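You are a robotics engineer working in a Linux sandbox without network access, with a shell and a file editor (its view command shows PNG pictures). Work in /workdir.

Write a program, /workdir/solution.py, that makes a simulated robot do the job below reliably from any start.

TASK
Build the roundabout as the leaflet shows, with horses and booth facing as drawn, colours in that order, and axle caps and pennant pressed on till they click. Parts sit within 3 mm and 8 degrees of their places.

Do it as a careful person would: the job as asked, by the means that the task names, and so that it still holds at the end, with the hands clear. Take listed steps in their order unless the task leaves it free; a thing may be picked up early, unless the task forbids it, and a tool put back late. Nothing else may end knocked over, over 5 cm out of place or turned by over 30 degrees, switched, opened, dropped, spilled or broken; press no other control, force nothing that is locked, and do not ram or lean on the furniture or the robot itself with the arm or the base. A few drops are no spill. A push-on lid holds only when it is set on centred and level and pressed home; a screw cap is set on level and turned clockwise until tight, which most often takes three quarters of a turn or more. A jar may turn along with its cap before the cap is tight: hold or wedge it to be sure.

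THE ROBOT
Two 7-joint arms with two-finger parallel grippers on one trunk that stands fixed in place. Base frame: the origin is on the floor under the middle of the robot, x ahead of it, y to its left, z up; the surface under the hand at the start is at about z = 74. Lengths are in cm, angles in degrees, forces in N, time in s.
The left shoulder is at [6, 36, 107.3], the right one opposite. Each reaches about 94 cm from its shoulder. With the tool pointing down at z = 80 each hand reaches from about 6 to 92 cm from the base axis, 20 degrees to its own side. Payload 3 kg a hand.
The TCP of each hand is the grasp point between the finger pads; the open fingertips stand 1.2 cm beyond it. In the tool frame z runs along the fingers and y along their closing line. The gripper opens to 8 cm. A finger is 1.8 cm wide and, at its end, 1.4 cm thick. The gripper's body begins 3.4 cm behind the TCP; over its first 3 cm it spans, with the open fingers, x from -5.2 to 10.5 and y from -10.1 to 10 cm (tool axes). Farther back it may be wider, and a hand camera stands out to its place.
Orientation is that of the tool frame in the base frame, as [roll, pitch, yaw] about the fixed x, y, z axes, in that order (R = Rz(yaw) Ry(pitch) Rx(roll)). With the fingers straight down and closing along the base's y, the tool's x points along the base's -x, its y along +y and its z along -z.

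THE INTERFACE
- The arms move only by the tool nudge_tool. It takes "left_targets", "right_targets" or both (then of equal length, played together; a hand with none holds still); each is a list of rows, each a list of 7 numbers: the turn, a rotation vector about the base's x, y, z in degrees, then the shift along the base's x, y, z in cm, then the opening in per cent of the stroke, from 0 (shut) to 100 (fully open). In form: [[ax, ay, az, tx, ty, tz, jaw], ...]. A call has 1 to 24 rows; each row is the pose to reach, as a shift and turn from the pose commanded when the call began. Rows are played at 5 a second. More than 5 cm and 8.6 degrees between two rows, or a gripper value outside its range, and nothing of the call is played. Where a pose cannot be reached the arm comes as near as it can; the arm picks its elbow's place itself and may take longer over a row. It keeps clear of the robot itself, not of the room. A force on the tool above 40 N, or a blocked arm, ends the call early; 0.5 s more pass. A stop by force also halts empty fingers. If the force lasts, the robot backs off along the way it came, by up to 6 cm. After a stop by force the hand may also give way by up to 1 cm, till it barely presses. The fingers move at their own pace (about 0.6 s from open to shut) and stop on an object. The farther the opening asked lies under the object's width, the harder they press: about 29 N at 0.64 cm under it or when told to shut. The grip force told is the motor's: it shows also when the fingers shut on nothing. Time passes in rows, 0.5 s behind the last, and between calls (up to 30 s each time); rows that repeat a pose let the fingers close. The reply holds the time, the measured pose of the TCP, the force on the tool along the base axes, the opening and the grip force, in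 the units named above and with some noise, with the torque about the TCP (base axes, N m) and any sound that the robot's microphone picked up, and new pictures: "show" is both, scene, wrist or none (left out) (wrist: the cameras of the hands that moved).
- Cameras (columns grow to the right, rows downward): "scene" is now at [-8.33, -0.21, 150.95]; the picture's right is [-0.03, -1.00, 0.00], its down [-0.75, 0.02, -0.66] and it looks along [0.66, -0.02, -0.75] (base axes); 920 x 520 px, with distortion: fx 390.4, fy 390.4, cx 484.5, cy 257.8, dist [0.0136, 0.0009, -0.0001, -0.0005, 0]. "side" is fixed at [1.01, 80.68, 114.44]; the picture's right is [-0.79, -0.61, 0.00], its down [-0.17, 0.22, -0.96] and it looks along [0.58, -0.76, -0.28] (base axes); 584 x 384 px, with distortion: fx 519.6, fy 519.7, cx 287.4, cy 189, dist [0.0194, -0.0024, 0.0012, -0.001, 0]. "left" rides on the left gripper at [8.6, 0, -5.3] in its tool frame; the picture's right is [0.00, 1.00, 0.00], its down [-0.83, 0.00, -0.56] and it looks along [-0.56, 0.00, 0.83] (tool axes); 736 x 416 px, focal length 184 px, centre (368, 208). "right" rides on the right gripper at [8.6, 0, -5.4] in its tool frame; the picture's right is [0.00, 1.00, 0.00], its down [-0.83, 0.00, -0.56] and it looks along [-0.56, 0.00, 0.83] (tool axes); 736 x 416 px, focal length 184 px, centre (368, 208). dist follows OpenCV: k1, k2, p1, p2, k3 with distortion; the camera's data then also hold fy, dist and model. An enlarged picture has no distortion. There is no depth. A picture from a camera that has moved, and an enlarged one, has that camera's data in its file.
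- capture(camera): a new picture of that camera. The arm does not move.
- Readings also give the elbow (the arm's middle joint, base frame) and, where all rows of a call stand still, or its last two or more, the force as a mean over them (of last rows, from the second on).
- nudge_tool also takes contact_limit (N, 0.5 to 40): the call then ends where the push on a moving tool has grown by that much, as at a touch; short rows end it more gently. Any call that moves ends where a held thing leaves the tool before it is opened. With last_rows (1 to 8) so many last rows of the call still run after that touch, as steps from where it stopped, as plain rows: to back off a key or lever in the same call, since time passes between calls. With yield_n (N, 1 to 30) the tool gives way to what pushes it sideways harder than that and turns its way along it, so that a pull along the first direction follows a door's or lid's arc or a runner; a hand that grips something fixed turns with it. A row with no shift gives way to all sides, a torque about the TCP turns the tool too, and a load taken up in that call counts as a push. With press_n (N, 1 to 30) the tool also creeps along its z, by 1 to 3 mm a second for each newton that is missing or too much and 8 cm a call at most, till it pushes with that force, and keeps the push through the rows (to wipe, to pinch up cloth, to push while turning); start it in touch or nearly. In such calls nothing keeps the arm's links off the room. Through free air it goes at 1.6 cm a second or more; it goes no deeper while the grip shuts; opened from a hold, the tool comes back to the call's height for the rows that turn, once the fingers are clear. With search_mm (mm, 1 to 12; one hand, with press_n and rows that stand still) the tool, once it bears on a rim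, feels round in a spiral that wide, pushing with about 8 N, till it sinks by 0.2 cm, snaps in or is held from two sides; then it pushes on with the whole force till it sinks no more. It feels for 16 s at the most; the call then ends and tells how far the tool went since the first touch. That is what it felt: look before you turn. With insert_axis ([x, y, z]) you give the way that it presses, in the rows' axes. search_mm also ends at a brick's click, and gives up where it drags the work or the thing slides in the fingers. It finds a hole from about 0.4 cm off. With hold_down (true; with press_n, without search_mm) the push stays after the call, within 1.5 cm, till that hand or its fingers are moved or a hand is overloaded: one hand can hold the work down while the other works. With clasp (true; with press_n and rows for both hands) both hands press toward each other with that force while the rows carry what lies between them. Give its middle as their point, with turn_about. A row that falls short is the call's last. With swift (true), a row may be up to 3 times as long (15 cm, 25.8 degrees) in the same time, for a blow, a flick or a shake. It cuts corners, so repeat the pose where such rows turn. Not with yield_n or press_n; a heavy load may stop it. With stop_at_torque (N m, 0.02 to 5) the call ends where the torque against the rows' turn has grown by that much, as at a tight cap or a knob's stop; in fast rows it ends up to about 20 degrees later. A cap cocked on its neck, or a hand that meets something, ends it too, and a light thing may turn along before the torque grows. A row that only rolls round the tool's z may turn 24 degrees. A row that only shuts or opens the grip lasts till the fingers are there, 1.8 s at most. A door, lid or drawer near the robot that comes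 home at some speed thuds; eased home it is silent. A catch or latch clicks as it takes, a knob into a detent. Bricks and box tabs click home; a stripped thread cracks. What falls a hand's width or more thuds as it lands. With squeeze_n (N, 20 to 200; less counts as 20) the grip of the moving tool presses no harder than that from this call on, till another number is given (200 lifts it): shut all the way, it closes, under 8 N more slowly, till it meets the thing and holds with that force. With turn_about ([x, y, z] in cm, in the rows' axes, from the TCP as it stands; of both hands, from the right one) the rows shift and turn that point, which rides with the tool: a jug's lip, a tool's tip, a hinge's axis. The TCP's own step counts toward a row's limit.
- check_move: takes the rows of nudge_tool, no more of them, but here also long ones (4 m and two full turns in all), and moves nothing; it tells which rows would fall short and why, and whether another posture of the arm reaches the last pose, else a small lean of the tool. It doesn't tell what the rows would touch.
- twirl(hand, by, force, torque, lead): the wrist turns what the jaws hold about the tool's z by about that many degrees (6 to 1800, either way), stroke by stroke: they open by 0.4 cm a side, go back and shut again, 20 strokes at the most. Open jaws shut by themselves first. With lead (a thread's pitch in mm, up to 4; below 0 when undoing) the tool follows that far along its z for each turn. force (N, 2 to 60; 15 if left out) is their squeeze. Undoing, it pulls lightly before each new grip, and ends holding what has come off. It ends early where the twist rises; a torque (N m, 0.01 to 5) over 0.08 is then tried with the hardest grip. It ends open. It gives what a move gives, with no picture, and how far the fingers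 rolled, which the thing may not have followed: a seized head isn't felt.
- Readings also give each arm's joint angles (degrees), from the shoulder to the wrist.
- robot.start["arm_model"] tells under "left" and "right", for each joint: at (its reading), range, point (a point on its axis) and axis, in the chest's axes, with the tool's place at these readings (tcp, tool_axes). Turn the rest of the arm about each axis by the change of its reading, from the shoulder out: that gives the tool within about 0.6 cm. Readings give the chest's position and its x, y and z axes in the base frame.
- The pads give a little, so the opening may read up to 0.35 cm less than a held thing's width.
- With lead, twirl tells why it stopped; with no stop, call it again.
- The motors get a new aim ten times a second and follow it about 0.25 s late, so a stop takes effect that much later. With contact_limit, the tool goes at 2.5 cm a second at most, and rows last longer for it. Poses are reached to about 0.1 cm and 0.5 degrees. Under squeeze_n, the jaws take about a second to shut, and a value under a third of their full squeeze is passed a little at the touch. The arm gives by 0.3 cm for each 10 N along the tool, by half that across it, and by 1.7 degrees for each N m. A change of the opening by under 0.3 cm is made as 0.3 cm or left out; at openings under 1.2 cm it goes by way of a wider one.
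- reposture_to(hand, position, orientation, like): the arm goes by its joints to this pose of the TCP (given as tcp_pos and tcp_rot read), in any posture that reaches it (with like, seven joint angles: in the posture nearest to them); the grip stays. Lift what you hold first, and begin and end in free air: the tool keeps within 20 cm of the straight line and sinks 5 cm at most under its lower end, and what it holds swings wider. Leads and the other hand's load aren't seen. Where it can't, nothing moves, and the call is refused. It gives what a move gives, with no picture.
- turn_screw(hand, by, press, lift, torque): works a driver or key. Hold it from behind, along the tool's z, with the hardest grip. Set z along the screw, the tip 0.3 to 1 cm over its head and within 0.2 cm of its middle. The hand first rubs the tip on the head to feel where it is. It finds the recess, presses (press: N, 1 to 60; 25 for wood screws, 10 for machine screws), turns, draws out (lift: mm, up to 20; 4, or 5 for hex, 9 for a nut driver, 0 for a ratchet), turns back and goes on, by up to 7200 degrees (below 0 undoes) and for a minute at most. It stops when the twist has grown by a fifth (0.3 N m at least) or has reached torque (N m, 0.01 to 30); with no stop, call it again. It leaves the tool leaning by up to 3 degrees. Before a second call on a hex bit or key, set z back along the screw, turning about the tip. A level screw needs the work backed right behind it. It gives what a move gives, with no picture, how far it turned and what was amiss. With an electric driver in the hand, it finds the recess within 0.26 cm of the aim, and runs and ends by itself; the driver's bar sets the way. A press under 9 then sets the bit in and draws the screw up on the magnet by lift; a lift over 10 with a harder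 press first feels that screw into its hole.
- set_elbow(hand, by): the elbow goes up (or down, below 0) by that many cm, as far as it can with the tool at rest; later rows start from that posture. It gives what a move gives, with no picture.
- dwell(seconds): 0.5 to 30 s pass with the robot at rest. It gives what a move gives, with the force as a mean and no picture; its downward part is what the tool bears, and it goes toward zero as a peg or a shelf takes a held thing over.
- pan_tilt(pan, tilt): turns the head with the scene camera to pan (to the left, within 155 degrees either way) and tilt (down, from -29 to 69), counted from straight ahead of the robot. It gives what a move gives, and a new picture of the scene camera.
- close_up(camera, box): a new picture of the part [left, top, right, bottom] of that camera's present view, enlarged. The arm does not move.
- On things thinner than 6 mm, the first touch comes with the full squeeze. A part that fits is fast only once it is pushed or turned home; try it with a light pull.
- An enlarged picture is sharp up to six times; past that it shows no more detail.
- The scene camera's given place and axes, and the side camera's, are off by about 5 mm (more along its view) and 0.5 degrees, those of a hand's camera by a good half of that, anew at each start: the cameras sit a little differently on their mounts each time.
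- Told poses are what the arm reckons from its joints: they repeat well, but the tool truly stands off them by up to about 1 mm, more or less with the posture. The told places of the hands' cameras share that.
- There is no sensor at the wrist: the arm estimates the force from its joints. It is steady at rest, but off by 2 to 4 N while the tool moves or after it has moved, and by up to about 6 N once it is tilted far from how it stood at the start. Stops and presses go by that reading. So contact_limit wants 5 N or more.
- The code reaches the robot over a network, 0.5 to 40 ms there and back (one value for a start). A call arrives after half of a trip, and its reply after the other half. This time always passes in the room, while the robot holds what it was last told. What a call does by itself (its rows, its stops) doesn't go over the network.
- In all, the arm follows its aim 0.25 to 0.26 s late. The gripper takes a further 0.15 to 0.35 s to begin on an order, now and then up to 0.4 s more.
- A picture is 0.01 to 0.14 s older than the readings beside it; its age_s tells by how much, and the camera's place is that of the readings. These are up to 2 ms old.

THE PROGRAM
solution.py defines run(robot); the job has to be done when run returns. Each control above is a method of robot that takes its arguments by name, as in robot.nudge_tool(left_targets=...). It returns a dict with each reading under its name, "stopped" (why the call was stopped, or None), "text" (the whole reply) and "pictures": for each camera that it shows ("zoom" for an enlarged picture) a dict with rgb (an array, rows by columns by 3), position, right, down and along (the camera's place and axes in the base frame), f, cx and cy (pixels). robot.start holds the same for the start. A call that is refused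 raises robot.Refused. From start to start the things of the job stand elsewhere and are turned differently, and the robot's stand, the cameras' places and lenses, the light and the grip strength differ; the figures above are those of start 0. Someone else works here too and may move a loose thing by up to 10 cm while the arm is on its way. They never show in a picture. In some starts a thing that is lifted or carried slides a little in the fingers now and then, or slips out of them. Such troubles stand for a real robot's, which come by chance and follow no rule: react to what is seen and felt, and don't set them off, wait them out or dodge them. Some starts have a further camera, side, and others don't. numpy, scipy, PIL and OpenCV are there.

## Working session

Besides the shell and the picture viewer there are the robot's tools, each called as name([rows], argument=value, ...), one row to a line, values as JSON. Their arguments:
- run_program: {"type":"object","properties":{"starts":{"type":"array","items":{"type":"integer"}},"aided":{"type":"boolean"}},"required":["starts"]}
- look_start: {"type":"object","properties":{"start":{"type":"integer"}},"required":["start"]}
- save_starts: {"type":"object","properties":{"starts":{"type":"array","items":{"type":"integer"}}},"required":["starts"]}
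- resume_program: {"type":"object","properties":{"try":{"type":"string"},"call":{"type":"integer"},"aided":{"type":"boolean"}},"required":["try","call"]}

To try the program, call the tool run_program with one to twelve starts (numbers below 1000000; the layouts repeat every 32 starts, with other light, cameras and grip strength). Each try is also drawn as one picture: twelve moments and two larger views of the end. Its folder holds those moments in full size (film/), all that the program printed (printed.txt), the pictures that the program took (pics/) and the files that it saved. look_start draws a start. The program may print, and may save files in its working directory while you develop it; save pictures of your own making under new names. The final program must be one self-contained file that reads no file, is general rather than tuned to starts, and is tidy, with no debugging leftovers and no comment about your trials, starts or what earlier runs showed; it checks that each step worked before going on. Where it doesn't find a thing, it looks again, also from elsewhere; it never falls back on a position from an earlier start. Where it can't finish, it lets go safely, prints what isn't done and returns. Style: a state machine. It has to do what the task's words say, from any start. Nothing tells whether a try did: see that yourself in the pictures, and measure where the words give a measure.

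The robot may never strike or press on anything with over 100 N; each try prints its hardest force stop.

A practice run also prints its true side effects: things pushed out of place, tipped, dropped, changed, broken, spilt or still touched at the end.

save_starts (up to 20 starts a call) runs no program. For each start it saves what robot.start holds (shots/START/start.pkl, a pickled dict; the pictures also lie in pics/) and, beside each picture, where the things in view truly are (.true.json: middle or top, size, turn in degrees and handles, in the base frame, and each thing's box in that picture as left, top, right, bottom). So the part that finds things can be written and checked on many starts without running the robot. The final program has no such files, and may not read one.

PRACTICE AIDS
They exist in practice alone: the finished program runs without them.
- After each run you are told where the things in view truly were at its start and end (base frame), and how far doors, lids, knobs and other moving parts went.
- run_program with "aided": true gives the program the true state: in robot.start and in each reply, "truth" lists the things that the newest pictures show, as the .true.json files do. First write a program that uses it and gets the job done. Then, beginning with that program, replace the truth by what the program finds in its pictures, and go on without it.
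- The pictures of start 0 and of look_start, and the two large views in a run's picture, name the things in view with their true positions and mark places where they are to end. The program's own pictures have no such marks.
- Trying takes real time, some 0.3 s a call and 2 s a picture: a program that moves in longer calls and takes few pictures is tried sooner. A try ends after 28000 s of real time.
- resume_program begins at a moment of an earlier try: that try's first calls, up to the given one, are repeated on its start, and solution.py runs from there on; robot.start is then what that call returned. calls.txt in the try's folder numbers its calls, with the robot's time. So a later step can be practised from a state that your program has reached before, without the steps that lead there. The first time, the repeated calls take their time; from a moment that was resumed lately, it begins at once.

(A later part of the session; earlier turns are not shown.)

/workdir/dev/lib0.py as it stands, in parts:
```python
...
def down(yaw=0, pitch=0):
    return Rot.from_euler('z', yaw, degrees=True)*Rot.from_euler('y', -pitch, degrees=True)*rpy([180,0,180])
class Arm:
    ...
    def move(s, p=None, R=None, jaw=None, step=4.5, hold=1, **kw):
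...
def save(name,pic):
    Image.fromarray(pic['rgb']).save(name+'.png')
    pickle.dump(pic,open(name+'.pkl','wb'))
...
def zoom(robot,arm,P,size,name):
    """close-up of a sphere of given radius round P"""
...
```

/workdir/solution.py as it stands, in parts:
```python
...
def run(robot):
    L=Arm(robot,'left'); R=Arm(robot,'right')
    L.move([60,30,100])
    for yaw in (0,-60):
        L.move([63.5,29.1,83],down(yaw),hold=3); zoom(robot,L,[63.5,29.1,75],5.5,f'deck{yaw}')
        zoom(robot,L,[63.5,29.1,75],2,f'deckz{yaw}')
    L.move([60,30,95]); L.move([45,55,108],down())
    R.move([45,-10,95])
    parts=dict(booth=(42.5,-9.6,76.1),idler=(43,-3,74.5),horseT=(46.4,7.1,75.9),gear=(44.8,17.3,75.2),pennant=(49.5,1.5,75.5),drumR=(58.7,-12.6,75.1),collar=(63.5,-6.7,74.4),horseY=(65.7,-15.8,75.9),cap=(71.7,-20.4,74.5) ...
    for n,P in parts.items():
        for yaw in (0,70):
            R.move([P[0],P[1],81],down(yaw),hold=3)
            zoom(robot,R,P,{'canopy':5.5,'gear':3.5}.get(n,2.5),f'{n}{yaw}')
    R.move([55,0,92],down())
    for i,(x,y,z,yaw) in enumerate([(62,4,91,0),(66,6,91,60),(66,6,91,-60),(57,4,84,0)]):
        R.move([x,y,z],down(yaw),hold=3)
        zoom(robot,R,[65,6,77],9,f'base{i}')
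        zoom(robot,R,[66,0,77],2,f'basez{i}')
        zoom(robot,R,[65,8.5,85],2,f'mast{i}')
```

```bash
cd /workdir; python3 - <<'E'
s=open('solution.py').read()
s=s.replace("for yaw in (0,70):","for yaw in ((0,70) if n!='canopy' else (-60,0)):").replace("pennant=(49.5,1.5,75.5)","pennant=(50.3,2.3,75.5)")
s=s.replace("(66,6,91,-60),(57,4,84,0)","(66,6,91,-60),(57,4,91,0),(57,4,84,0)")
open('solution.py','w').write(s)
E
```

```text
(no output)
```

run_program(starts=[0], aided=true)

```text
start 0: the program crashed; ended at 3 s after 3 calls; force stops 0; side effects: none; picture: runs/006_start0/film.png
truly, at the start (base frame, cm): thrust collar middle [63.5, -6.7, 74.4], turned 61.0 degrees; large gear middle [44.8, 17.3, 75.2], turned 26.0 degrees; idler gear middle [43.0, -3.0, 74.5], turned -11.0 degrees; red crank wheel middle [53.0, -29.7, 75.5], turned 108.0 degrees; pay booth middle [42.5, -9.6, 76.1], turned 164.0 degrees; roundabout deck middle [63.5, 29.1, 75.0], turned -28.0 degrees; red horse middle [54.1, 9.0, 75.9], turned 98.0 degrees; teal horse middle [71.7, -27.3, 75.9], turned 158.0 degrees; yellow horse middle [75.5, -5.9, 75.9], turned -77.0 degrees; red horse middle [80.2, -7.5, 75.9], turned -162.0 degrees; teal horse middle [46.4, 7.1, 75.9], turned 178.0 degrees; yellow horse middle [65.7, -15.8, 75.9], turned -148.0 degrees; purple striped drum middle [50.5, -17.8, 75.1], turned 42.0 degrees; red striped drum middle [58.7, -12.6, 75.1], turned 60.0 degrees; striped canopy middle [82.7, -31.7, 75.3], turned -91.0 degrees; axle cap middle [71.7, -20.4, 74.5], turned 88.0 degrees
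truly, at the end (base frame, cm): thrust collar middle [63.5, -6.7, 74.4], turned 61.0 degrees; large gear middle [44.8, 17.3, 75.2], turned 26.0 degrees; idler gear middle [43.0, -3.0, 74.5], turned -11.0 degrees; red crank wheel middle [53.0, -29.7, 75.5], turned 108.0 degrees; pay booth middle [42.5, -9.6, 76.1], turned 164.0 degrees; roundabout deck middle [63.5, 29.1, 75.0], turned -28.0 degrees; red horse middle [54.1, 9.0, 75.9], turned 98.0 degrees; teal horse middle [71.7, -27.3, 75.9], turned 158.0 degrees; yellow horse middle [75.5, -5.9, 75.9], turned -77.0 degrees; red horse middle [80.2, -7.5, 75.9], turned -162.0 degrees; teal horse middle [46.4, 7.1, 75.9], turned 178.0 degrees; yellow horse middle [65.7, -15.8, 75.9], turned -148.0 degrees; purple striped drum middle [50.5, -17.8, 75.1], turned 42.0 degrees; red striped drum middle [58.7, -12.6, 75.1], turned 60.0 degrees; striped canopy middle [82.7, -31.7, 75.3], turned -91.0 degrees; axle cap middle [71.7, -20.4, 74.5], turned 88.0 degrees
Traceback (most recent call last):
  File "solution.py", line 54, in run
    L.move([63.5,29.1,83],down(yaw),hold=3); zoom(robot,L,[63.5,29.1,75],5.5,f'deck{yaw}')
                                             ~~~~^^^^^^^^^^^^^^^^^^^^^^^^^^^^^^^^^^^^^^^^^
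  File "solution.py", line 46, in zoom
    z=r['pictures']['zoom']; z['tcp']=np.array(r[arm.side+'_tcp_pos']); z['rot']=np.array(r[arm.side+'_tcp_rot']); z['side']=arm.side
                                               ~^^^^^^^^^^^^^^^^^^^^^
KeyError: 'left_tcp_pos'
```

```bash
cd /workdir; ls runs/*6_start0
```

```text
calls.txt
film
film.png
pics
printed.txt
solution.py
```

```bash
cd /workdir; sed -i "s/z=r\['pictures'\]\['zoom'\]; z\['tcp'\]/z=r['pictures']['zoom']; r=arm.last; z['tcp']/" solution.py dev/lib0.py
```

```text
(no output)
```

run_program(starts=[0], aided=true)

```text
start 0: the program ran to its end; ended at 104 s after 79 calls; force stops 0; side effects: none; picture: runs/007_start0/film.png
truly, at the start (base frame, cm): thrust collar middle [63.5, -6.7, 74.4], turned 61.0 degrees; large gear middle [44.8, 17.3, 75.2], turned 26.0 degrees; idler gear middle [43.0, -3.0, 74.5], turned -11.0 degrees; red crank wheel middle [53.0, -29.7, 75.5], turned 108.0 degrees; pay booth middle [42.5, -9.6, 76.1], turned 164.0 degrees; roundabout deck middle [63.5, 29.1, 75.0], turned -28.0 degrees; red horse middle [54.1, 9.0, 75.9], turned 98.0 degrees; teal horse middle [71.7, -27.3, 75.9], turned 158.0 degrees; yellow horse middle [75.5, -5.9, 75.9], turned -77.0 degrees; red horse middle [80.2, -7.5, 75.9], turned -162.0 degrees; teal horse middle [46.4, 7.1, 75.9], turned 178.0 degrees; yellow horse middle [65.7, -15.8, 75.9], turned -148.0 degrees; purple striped drum middle [50.5, -17.8, 75.1], turned 42.0 degrees; red striped drum middle [58.7, -12.6, 75.1], turned 60.0 degrees; striped canopy middle [82.7, -31.7, 75.3], turned -91.0 degrees; axle cap middle [71.7, -20.4, 74.5], turned 88.0 degrees
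truly, at the end (base frame, cm): thrust collar middle [63.5, -6.7, 74.4], turned 61.0 degrees; large gear middle [44.8, 17.3, 75.2], turned 26.0 degrees; idler gear middle [43.0, -3.0, 74.5], turned -11.0 degrees; red crank wheel middle [53.0, -29.7, 75.5], turned 108.0 degrees; pay booth middle [42.5, -9.6, 76.1], turned 164.0 degrees; roundabout deck middle [63.5, 29.1, 75.0], turned -28.0 degrees; red horse middle [54.1, 9.0, 75.9], turned 98.0 degrees; teal horse middle [71.7, -27.3, 75.9], turned 158.0 degrees; yellow horse middle [75.5, -5.9, 75.9], turned -77.0 degrees; red horse middle [80.2, -7.5, 75.9], turned -162.0 degrees; teal horse middle [46.4, 7.1, 75.9], turned 178.0 degrees; yellow horse middle [65.7, -15.8, 75.9], turned -148.0 degrees; purple striped drum middle [50.5, -17.8, 75.1], turned 42.0 degrees; red striped drum middle [58.7, -12.6, 75.1], turned 60.0 degrees; striped canopy middle [82.7, -31.7, 75.3], turned -91.0 degrees; axle cap middle [71.7, -20.4, 74.5], turned 88.0 degrees
```

```bash
cd /workdir; ls runs/*7_start0
```

```text
base0.pkl
base0.png
base1.pkl
base1.png
base2.pkl
base2.png
base3.pkl
base3.png
base4.pkl
base4.png
basez0.pkl
basez0.png
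basez1.pkl
basez1.png
basez2.pkl
basez2.png
basez3.pkl
basez3.png
basez4.pkl
basez4.png
booth0.pkl
booth0.png
booth70.pkl
booth70.png
calls.txt
canopy-60.pkl
canopy-60.png
canopy0.pkl
canopy0.png
cap0.pkl
cap0.png
cap70.pkl
cap70.png
collar0.pkl
collar0.png
collar70.pkl
collar70.png
crank0.pkl
crank0.png
crank70.pkl
crank70.png
deck-60.pkl
deck-60.png
deck0.pkl
deck0.png
deckz-60.pkl
deckz-60.png
deckz0.pkl
deckz0.png
drumP0.pkl
drumP0.png
drumP70.pkl
drumP70.png
drumR0.pkl
drumR0.png
drumR70.pkl
drumR70.png
film
film.png
gear0.pkl
gear0.png
gear70.pkl
gear70.png
horseT0.pkl
horseT0.png
horseT70.pkl
horseT70.png
horseY0.pkl
horseY0.png
horseY70.pkl
horseY70.png
idler0.pkl
idler0.png
idler70.pkl
idler70.png
mast0.pkl
mast0.png
mast1.pkl
mast1.png
mast2.pkl
mast2.png
mast3.pkl
mast3.png
mast4.pkl
mast4.png
pennant0.pkl
pennant0.png
pennant70.pkl
pennant70.png
pics
printed.txt
solution.py
```

```bash
cd /workdir; cat > dev/sheet.py <<'E'
import sys,numpy as np,cv2
from PIL import Image
out,cols,crop=sys.argv[1],int(sys.argv[2]),int(sys.argv[3])
ims=[]
for f in sys.argv[4:]:
    im=np.array(Image.open(f).convert('RGB'))
    if crop: im=im[:,im.shape[1]//2-crop//2:im.shape[1]//2+crop//2]
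    im=im.copy(); cv2.putText(im,f.split('/')[-1][:-4],(4,16),0,.55,(255,255,0),1)
    ims.append(im)
H=max(i.shape[0] for i in ims);W=max(i.shape[1] for i in ims)
ims=[np.pad(i,((0,H-i.shape[0]),(0,W-i.shape[1]),(0,0))) for i in ims]
while len(ims)%cols: ims.append(ims[0]*0)
Image.fromarray(np.vstack([np.hstack(ims[i:i+cols]) for i in range(0,len(ims),cols)])).save(out)
E
cd runs/007_start0; python3 ../../dev/sheet.py ../../dev/s1.png 4 440 {booth,idler,horseT,horseY,pennant,drumR,collar,cap}{0,70}.png;  python3 ../../dev/sheet.py ../../dev/s2.png 3 600 {crank,gear}{0,70}.png canopy{0,-60}.png deck{0,-60}.png deckz0.png base{0,1}.png basez4.png
```

```text
(no output)
```

View /workdir/dev/s1.png

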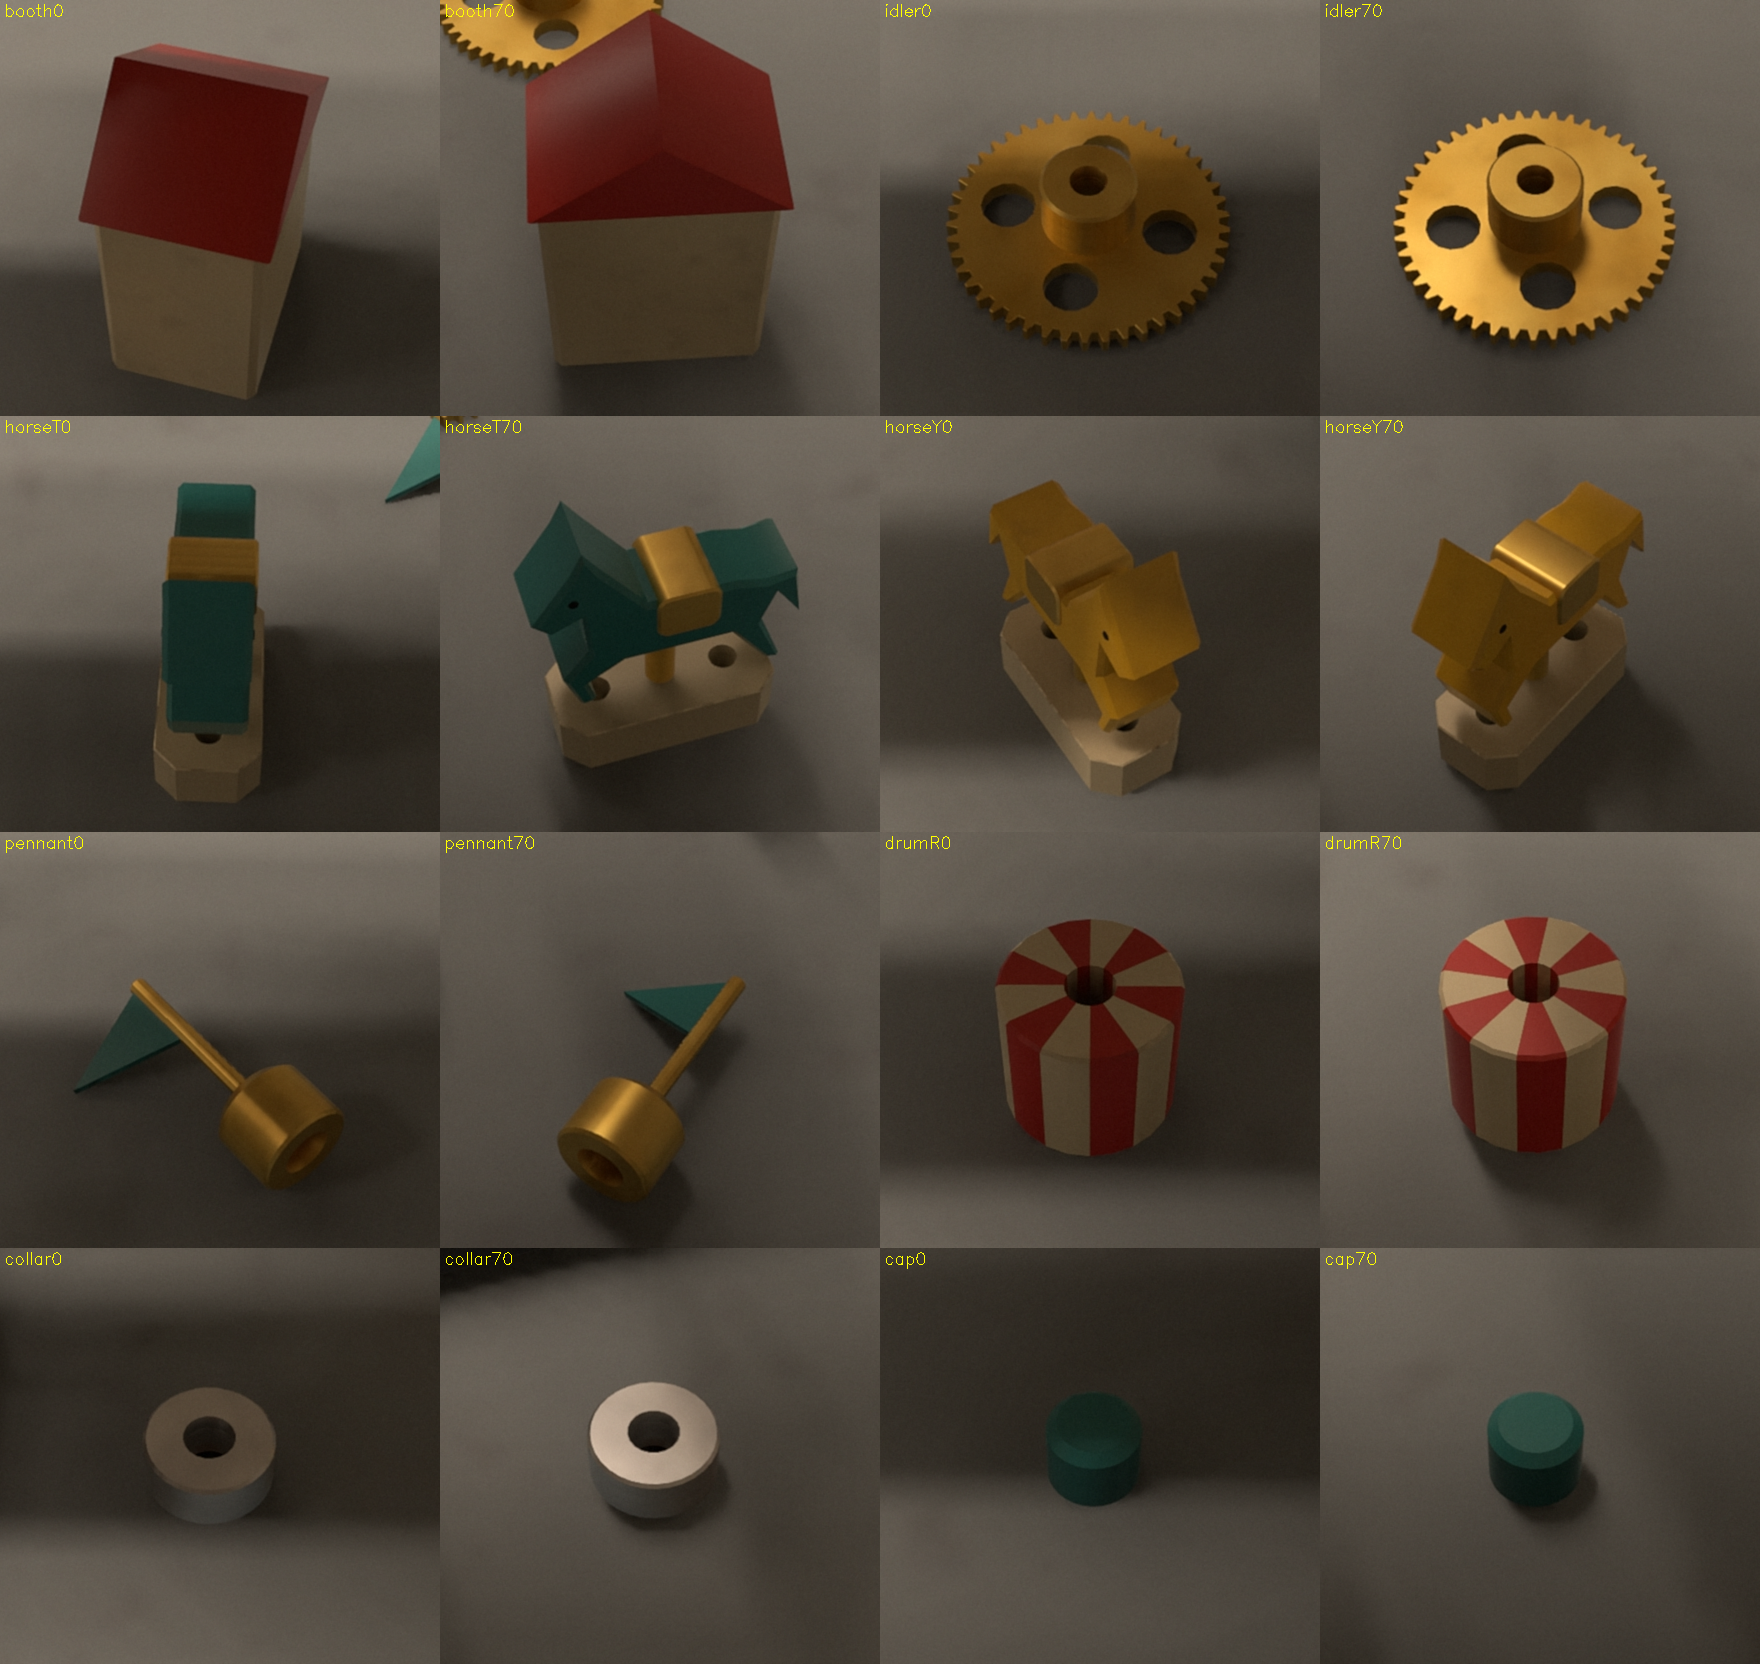

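View /workdir/dev/s2.png

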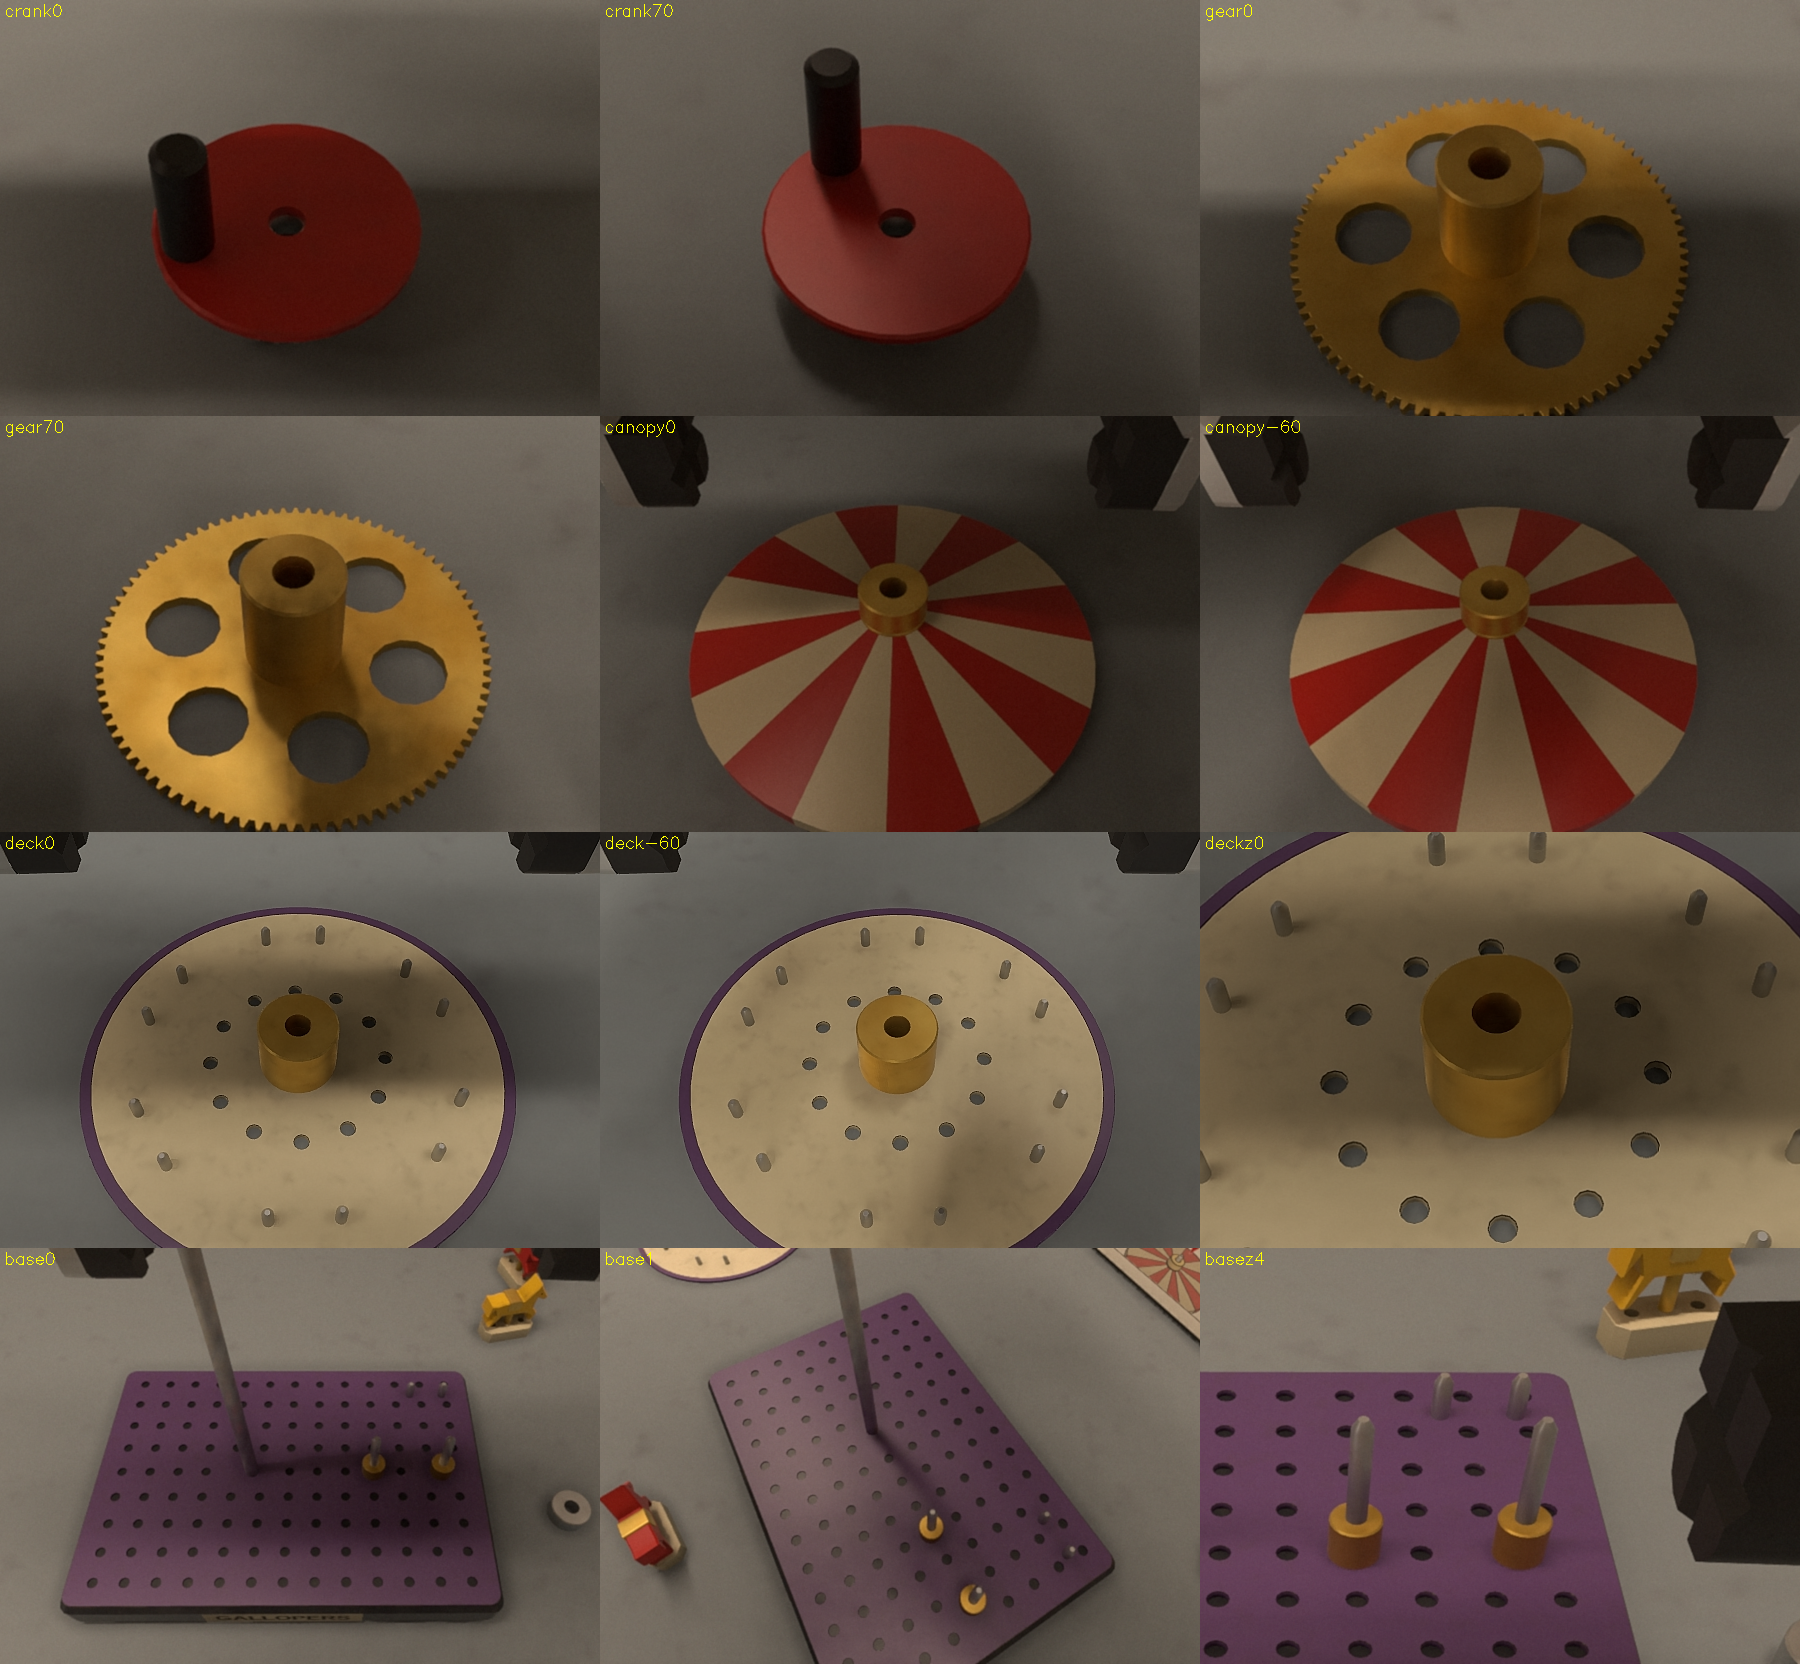

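```bash
cd /workdir; python3 - <<'E'
import json,glob,numpy as np
by={};mind=[]
for s in range(32):
    T=json.load(open(f'shots/{s}/pics/000_scene.true.json'))['things']
    for t in T: by.setdefault(t['name'],[]).append(t['centre']+[t['yaw'],t['tilt']]+t['size'])
    P=np.array([t['centre'][:2] for t in T]); r=np.array([t['size'][0]/2 for t in T])
    D=np.linalg.norm(P[:,None]-P,axis=2)+np.eye(16)*99
    G=D-r[:,None]-r
    mind.append((D.min().round(1),G.min().round(1)))
for k,v in by.items():
    v=np.array(v); print(k,v.min(0),v.max(0))
print(np.array(mind).T)
E
cat dev/lib0.py > solution.py; cat >> solution.py <<'E'
def run(robot):
    L=Arm(robot,'left'); R=Arm(robot,'right')
    # left hand stands still; right camera looks at it level from its right
    for k,(yl,jaw) in enumerate(((0,100),(90,100),(90,15),(180,15))):
        if k==0:
            L.move([50,12,100],down(0)); 
        L.move([50,12,100],down(yl),jaw=jaw,hold=4)
        Rt=down(90,55.7)
        cam=np.array([50,-18,102.]); R.move(cam-Rt.apply([8.6,0,-5.35]),Rt,hold=3)
        z=zoom(robot,R,[50,12,104],11,f'hand{k}'); z=zoom(robot,R,[50,12,101],3,f'handz{k}')
        print(L.last['text'])
        zoom(robot,L,L.p,3,f'own{k}')
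    R.move([45,-25,100],down(0))
    L.move([50,12,100],down(0),jaw=100)
    L.move([45,55,108])
    parts=dict(horseR=(54.1,9,75.9,8),crank=(53,-29.7,75.5,30),booth=(42.5,-9.6,76.1,74),booth2=(42.5,-9.6,76.1,-106),pennant=(50.3,2.3,75,-45),canopy=(82.7,-31.7,75.3,0),base=(65,4,79,0))
    for n,P in parts.items():
        Rt=down(P[3],30 if n!='booth2' else 0); al=Rt.apply([-0.5632,0,0.8264])
        cam=np.array(P[:3])-al*(22 if n!='base' else 26); p=cam-Rt.apply([8.6,0,-5.35])
        R.move([R.p[0],R.p[1],95]); R.move([p[0],p[1],95],Rt); R.move(p,hold=3)
        zoom(robot,R,P[:3],{'canopy':4.5,'base':8}.get(n,2.5),f'low_{n}')
E
```

```text
thrust collar [  44.5  -15.3   74.4 -177.     0.     1.8    1.8    0.8] [ 82.1  35.3  74.4 155.    0.    1.8   1.8   0.8]
large gear [  40.3   -4.    75.2 -179.     0.     7.     7.     2.4] [ 78.5  33.   75.2 173.    0.    7.    7.    2.4]
idler gear [  39.5  -35.2   74.5 -167.     0.     3.7    3.7    1.1] [ 87.3  28.3  74.5 179.    0.    3.7   3.7   1.1]
red crank wheel [  35.5  -36.3   75.5 -179.     0.     3.6    3.6    3. ] [ 79.7  24.3  75.5 178.    0.    3.6   3.6   3. ]
pay booth [  42.5  -39.5   76.1 -176.     0.     3.     2.2    4.3] [ 85.7  16.5  76.1 174.    0.    3.    2.2   4.3]
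roundabout deck [  56.    18.    75.  -179.     0.    12.3   12.3    2. ] [ 80.3  32.6  75.  178.    0.   12.3  12.3   2. ]
red horse [  40.3  -35.6   75.9 -162.     0.     3.3    1.4    3.9] [ 84.6  22.6  75.9 180.    0.    3.3   1.4   3.9]
teal horse [  41.8  -39.9   75.9 -165.     0.     3.3    1.4    3.9] [ 90.   15.9  75.9 178.    0.    3.3   1.4   3.9]
yellow horse [  33.9  -34.1   75.9 -177.     0.     3.3    1.4    3.9] [ 92.8  12.   75.9 166.    0.    3.3   1.4   3.9]
purple striped drum [  42.8  -28.7   75.1 -157.     0.     2.4    2.4    2.2] [ 83.6  18.7  75.1 148.    0.    2.4   2.4   2.2]
red striped drum [  33.7  -37.2   75.1 -154.     0.     2.4    2.4    2.2] [ 90.8  16.8  75.1 179.    0.    2.4   2.4   2.2]
striped canopy [  67.2  -49.4   75.3 -179.     0.    11.4   11.4    2.7] [ 93.  -23.7  75.3 179.    0.   11.4  11.4   2.7]
axle cap [  36.4  -33.3   74.5 -154.     0.     1.3    1.3    1.1] [ 91.   22.   74.5 171.    0.    1.3   1.3   1.1]
[[5.  5.5 6.8 5.3 5.  4.5 6.7 5.3 5.9 5.1 6.  5.6 5.8 4.3 6.4 4.6 5.  4.5
  4.9 6.  4.9 4.9 5.3 5.  4.  8.  4.8 6.2 5.1 4.9 5.3 5.3]
 [1.7 2.9 3.5 2.4 1.7 2.6 3.6 2.4 3.  2.2 3.1 2.5 3.1 2.  2.9 2.1 1.7 1.7
  1.8 2.7 1.6 2.4 2.3 1.7 1.7 4.  1.4 3.1 2.2 1.7 2.5 2.1]]
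```

run_program(starts=[0], aided=true)

```text
start 0: the program ran to its end; ended at 64 s after 52 calls; force stops 0; side effects: none; picture: runs/008_start0/film.png
truly, at the start (base frame, cm): thrust collar middle [63.5, -6.7, 74.4], turned 61.0 degrees; large gear middle [44.8, 17.3, 75.2], turned 26.0 degrees; idler gear middle [43.0, -3.0, 74.5], turned -11.0 degrees; red crank wheel middle [53.0, -29.7, 75.5], turned 108.0 degrees; pay booth middle [42.5, -9.6, 76.1], turned 164.0 degrees; roundabout deck middle [63.5, 29.1, 75.0], turned -28.0 degrees; red horse middle [54.1, 9.0, 75.9], turned 98.0 degrees; teal horse middle [71.7, -27.3, 75.9], turned 158.0 degrees; yellow horse middle [75.5, -5.9, 75.9], turned -77.0 degrees; red horse middle [80.2, -7.5, 75.9], turned -162.0 degrees; teal horse middle [46.4, 7.1, 75.9], turned 178.0 degrees; yellow horse middle [65.7, -15.8, 75.9], turned -148.0 degrees; purple striped drum middle [50.5, -17.8, 75.1], turned 42.0 degrees; red striped drum middle [58.7, -12.6, 75.1], turned 60.0 degrees; striped canopy middle [82.7, -31.7, 75.3], turned -91.0 degrees; axle cap middle [71.7, -20.4, 74.5], turned 88.0 degrees
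truly, at the end (base frame, cm): thrust collar middle [63.5, -6.7, 74.4], turned 61.0 degrees; large gear middle [44.8, 17.3, 75.2], turned 26.0 degrees; idler gear middle [43.0, -3.0, 74.5], turned -11.0 degrees; red crank wheel middle [53.0, -29.7, 75.5], turned 108.0 degrees; pay booth middle [42.5, -9.6, 76.1], turned 164.0 degrees; roundabout deck middle [63.5, 29.1, 75.0], turned -28.0 degrees; red horse middle [54.1, 9.0, 75.9], turned 98.0 degrees; teal horse middle [71.7, -27.3, 75.9], turned 158.0 degrees; yellow horse middle [75.5, -5.9, 75.9], turned -77.0 degrees; red horse middle [80.2, -7.5, 75.9], turned -162.0 degrees; teal horse middle [46.4, 7.1, 75.9], turned 178.0 degrees; yellow horse middle [65.7, -15.8, 75.9], turned -148.0 degrees; purple striped drum middle [50.5, -17.8, 75.1], turned 42.0 degrees; red striped drum middle [58.7, -12.6, 75.1], turned 60.0 degrees; striped canopy middle [82.7, -31.7, 75.3], turned -91.0 degrees; axle cap middle [71.7, -20.4, 74.5], turned 88.0 degrees
proached as far as the arm can: row 1 (row 1: joint 6, 7 at its end (1 is at the shoulder); short by 3.0 cm and 0.0 degrees)
right joints allow a turn about the tool's z of: [0.0, -350.0]
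chest position: [-0.01, -0.0, 107.31]
chest axes: [[1.0, 0.0, 0.0002], [0.0, 1.0, 0.0], [-0.0002, 0.0, 1.0]]
head pan, tilt: [-1.5, 48.5]
hardest press of base, trunk or arm so far: 91 N
stops so far: 5
SHORT [51.69823528  4.         95.        ] None t: 63.5
left_tcp_pos: [45.04, 55.1, 108.11]
left_tcp_rot: [179.8, 0.2, 140.5]
left_force: [0.4, -0.6, -2.4]
left_wrist_torque: [0.07, 0.11, -0.05]
left_opening: 7.99
left_grasp_force: 0.1
left_joint angles: [-98.3, -47.2, 60.7, 135.6, 41.4, 76.2, -99.0]
left_elbow: [16.09, 16.79, 131.71]
right_tcp_pos: [64.75, -25.39, 89.02]
right_tcp_rot: [174.4, 30.5, 177.0]
right_force: [0.5, -1.1, 0.1]
right_wrist_torque: [0.0, 0.03, -0.03]
right_opening: 7.99
right_grasp_force: 0.1
right_joint angles: [-128.5, -41.8, 121.3, 115.1, -94.1, -32.9, 118.3]
right_elbow: [26.59, -21.39, 127.99]
right hand out of reach, approached as far as the arm can: row 2 (row 2: joint 6, 7 at its end (1 is at the shoulder); short by 3.2 cm and 1.0 degrees)
right joints allow a turn about the tool's z of: [0.0, -360.0]
chest position: [0.01, 0.01, 107.31]
chest axes: [[1.0, 0.0, 0.0], [0.0, 1.0, -0.0001], [0.0, 0.0001, 1.0]]
head pan, tilt: [-1.5, 48.5]
hardest press of base, trunk or arm so far: 91 N
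stops so far: 5
SHORT [51.69823528  4.         89.95293233] None t: 64.4
left_tcp_pos: [45.04, 55.1, 108.12]
left_tcp_rot: [179.8, 0.2, 140.5]
left_force: [-0.3, -0.1, -1.9]
left_wrist_torque: [0.04, 0.03, -0.09]
left_opening: 7.99
left_grasp_force: 0.0
left_joint angles: [-98.3, -47.1, 60.7, 135.6, 41.4, 76.2, -99.0]
left_elbow: [16.08, 16.81, 131.83]
right_tcp_pos: [63.05, -21.75, 88.98]
right_tcp_rot: [174.4, 31.0, 177.0]
right_force: [0.6, -0.4, 0.3]
right_wrist_torque: [-0.11, 0.06, -0.05]
right_opening: 7.99
right_grasp_force: 0.0
right_joint angles: [-119.9, -42.7, 117.0, 118.5, -91.0, -32.5, 119.9]
right_elbow: [24.41, -18.68, 128.01]
right hand out of reach, approached as far as the arm can: row 2 (row 2: joint 6, 7 at its end (1 is at the shoulder); short by 4.1 cm and 1.0 degrees)
right joints allow a turn about the tool's z of: [0.0, -360.0]
chest position: [0.01, -0.01, 107.31]
chest axes: [[1.0, 0.0, -0.0001], [0.0, 1.0, 0.0001], [0.0001, -0.0001, 1.0]]
head pan, tilt: [-1.5, 48.5]
hardest press of base, trunk or arm so far: 91 N
stops so far: 5
```

```bash
cd /workdir; grep -E "^SHORT|out of reach|hardest|stop|joint angles|itself" runs/008_start0/printed.txt | cut -c1-230 | head -60; cd runs/008_start0;  python3 ../../dev/sheet.py ../../dev/s1.png 3 600 hand{0,1,2,3}.png own{0,2}.png low_{horseR,crank,booth}.png
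```

```text
left_joint angles: [15.8, -2.9, 12.7, 133.1, 0.8, 49.6, 28.0]
right_joint angles: [0.4, -22.4, 3.1, 140.5, 1.3, 61.8, 2.5]
left_joint angles: [13.4, -2.9, 15.1, 133.2, 1.1, 49.6, 117.9]
right_joint angles: [44.9, -9.0, -24.9, 138.7, 69.4, 52.0, -117.8]
left_joint angles: [13.4, -2.9, 15.1, 133.2, 1.1, 49.6, 117.9]
right_joint angles: [44.9, -9.0, -24.9, 138.7, 69.4, 52.0, -117.8]
left_joint angles: [-76.3, -98.4, 68.9, 126.0, 84.5, 111.9, 118.7]
left hand out of reach, approached as far as the arm can: row 8 (row 8: joint 2, 7 at its end (1 is at the shoulder); short by 0.2 cm and 9.0 degrees)
right_joint angles: [44.9, -9.0, -24.9, 138.7, 69.4, 52.0, -117.8]
SHORT [ 44.60130062 -34.54899135  95.        ] stopped in row 10 (right hand): the arm was blocked (forearm on something outside); the commanded pose is now the measured one t: 45.1
left_joint angles: [-98.5, -47.2, 60.8, 135.5, 41.5, 76.3, -99.1]
right_joint angles: [36.9, -17.4, -35.5, 169.9, -39.4, -3.3, 13.7]
hardest press of base, trunk or arm so far: 91 N
stops so far: 1
stopped in row 10 (right hand): the arm was blocked (forearm on something outside); the commanded pose is now the measured one
SHORT [ 44.60130062 -34.54899135  95.        ] stopped in row 4 (right hand): the arm was blocked; the commanded pose is now the measured one t: 49.0
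left_joint angles: [-98.4, -47.2, 60.7, 135.6, 41.5, 76.3, -99.1]
right_joint angles: [6.9, -5.3, -25.5, 151.3, -120.7, -21.0, 81.4]
hardest press of base, trunk or arm so far: 91 N
stops so far: 2
stopped in row 4 (right hand): the arm was blocked; the commanded pose is now the measured one
SHORT [ 39.82687369 -18.92229929  95.        ] stopped in row 1 (right hand): the arm was blocked (forearm on something outside); the commanded pose is now the measured one t: 49.9
left_joint angles: [-98.4, -47.2, 60.7, 135.6, 41.4, 76.3, -99.1]
right_joint angles: [11.7, -5.3, -29.9, 151.0, -121.6, -20.6, 82.3]
hardest press of base, trunk or arm so far: 91 N
stops so far: 3
stopped in row 1 (right hand): the arm was blocked (forearm on something outside); the commanded pose is now the measured one
SHORT [ 39.82687369 -18.92229929  85.31659875] stopped in row 1 (right hand): the arm was blocked; the commanded pose is now the measured one t: 50.9
left_joint angles: [-98.4, -47.2, 60.7, 135.6, 41.4, 76.3, -99.1]
right_joint angles: [14.9, -5.6, -33.0, 151.3, -121.9, -20.2, 82.6]
hardest press of base, trunk or arm so far: 91 N
stops so far: 4
stopped in row 1 (right hand): the arm was blocked; the commanded pose is now the measured one
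SHORT [ 44.39 -33.95  95.  ] stopped in row 2 (right hand): the arm was blocked; the commanded pose is now the measured one t: 52.0
left_joint angles: [-98.4, -47.2, 60.7, 135.6, 41.4, 76.3, -99.0]
right_joint angles: [14.5, -6.0, -32.0, 151.0, -123.4, -20.1, 84.8]
hardest press of base, trunk or arm so far: 91 N
stops so far: 5
stopped in row 2 (right hand): the arm was blocked; the commanded pose is now the measured one
SHORT [43.54477583 -5.95643367 95.        ] None t: 54.7
left_joint angles: [-98.3, -47.2, 60.7, 135.6, 41.4, 76.3, -99.0]
right_joint angles: [-74.0, -27.5, 68.2, 152.8, -105.0, -32.2, 117.7]
right hand out of reach, approached as far as the arm can: row 4 (row 4: joint 6, 7 at its end (1 is at the shoulder); short by 0.4 cm and 2.0 degrees)
hardest press of base, trunk or arm so far: 91 N
stops so far: 5
SHORT [43.54477583 -5.95643367 88.9308    ] None t: 55.4
left_joint angles: [-98.3, -47.2, 60.7, 135.6, 41.4, 76.2, -99.0]
right_joint angles: [-73.5, -31.0, 73.3, 152.8, -100.4, -32.8, 120.0]
right hand out of reach, approached as far as the arm can: row 1 (row 1: joint 6, 7 at its end (1 is at the shoulder); short by 1.2 cm and 1.0 degrees)
hardest press of base, trunk or arm so far: 91 N
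stops so far: 5
SHORT [ 43.95 -24.49  95.  ] None t: 56.3
left_joint angles: [-98.3, -47.2, 60.7, 135.6, 41.4, 76.3, -99.0]
right_joint angles: [-72.1, -30.8, 71.3, 153.5, -99.6, -33.0, 118.2]
right hand out of reach, approached as far as the arm can: row 1 (row 1: joint 6, 7 at its end (1 is at the shoulder); short by 0.8 cm and 1.0 degrees)
hardest press of base, trunk or arm so far: 91 N
stops so far: 5
SHORT [43.44249068  9.15750932 95.        ] None t: 57.7
left_joint angles: [-98.3, -47.2, 60.7, 135.6, 41.4, 76.2, -99.0]
right_joint angles: [-71.9, -31.3, 72.0, 153.2, -99.6, -32.8, 119.7]
```

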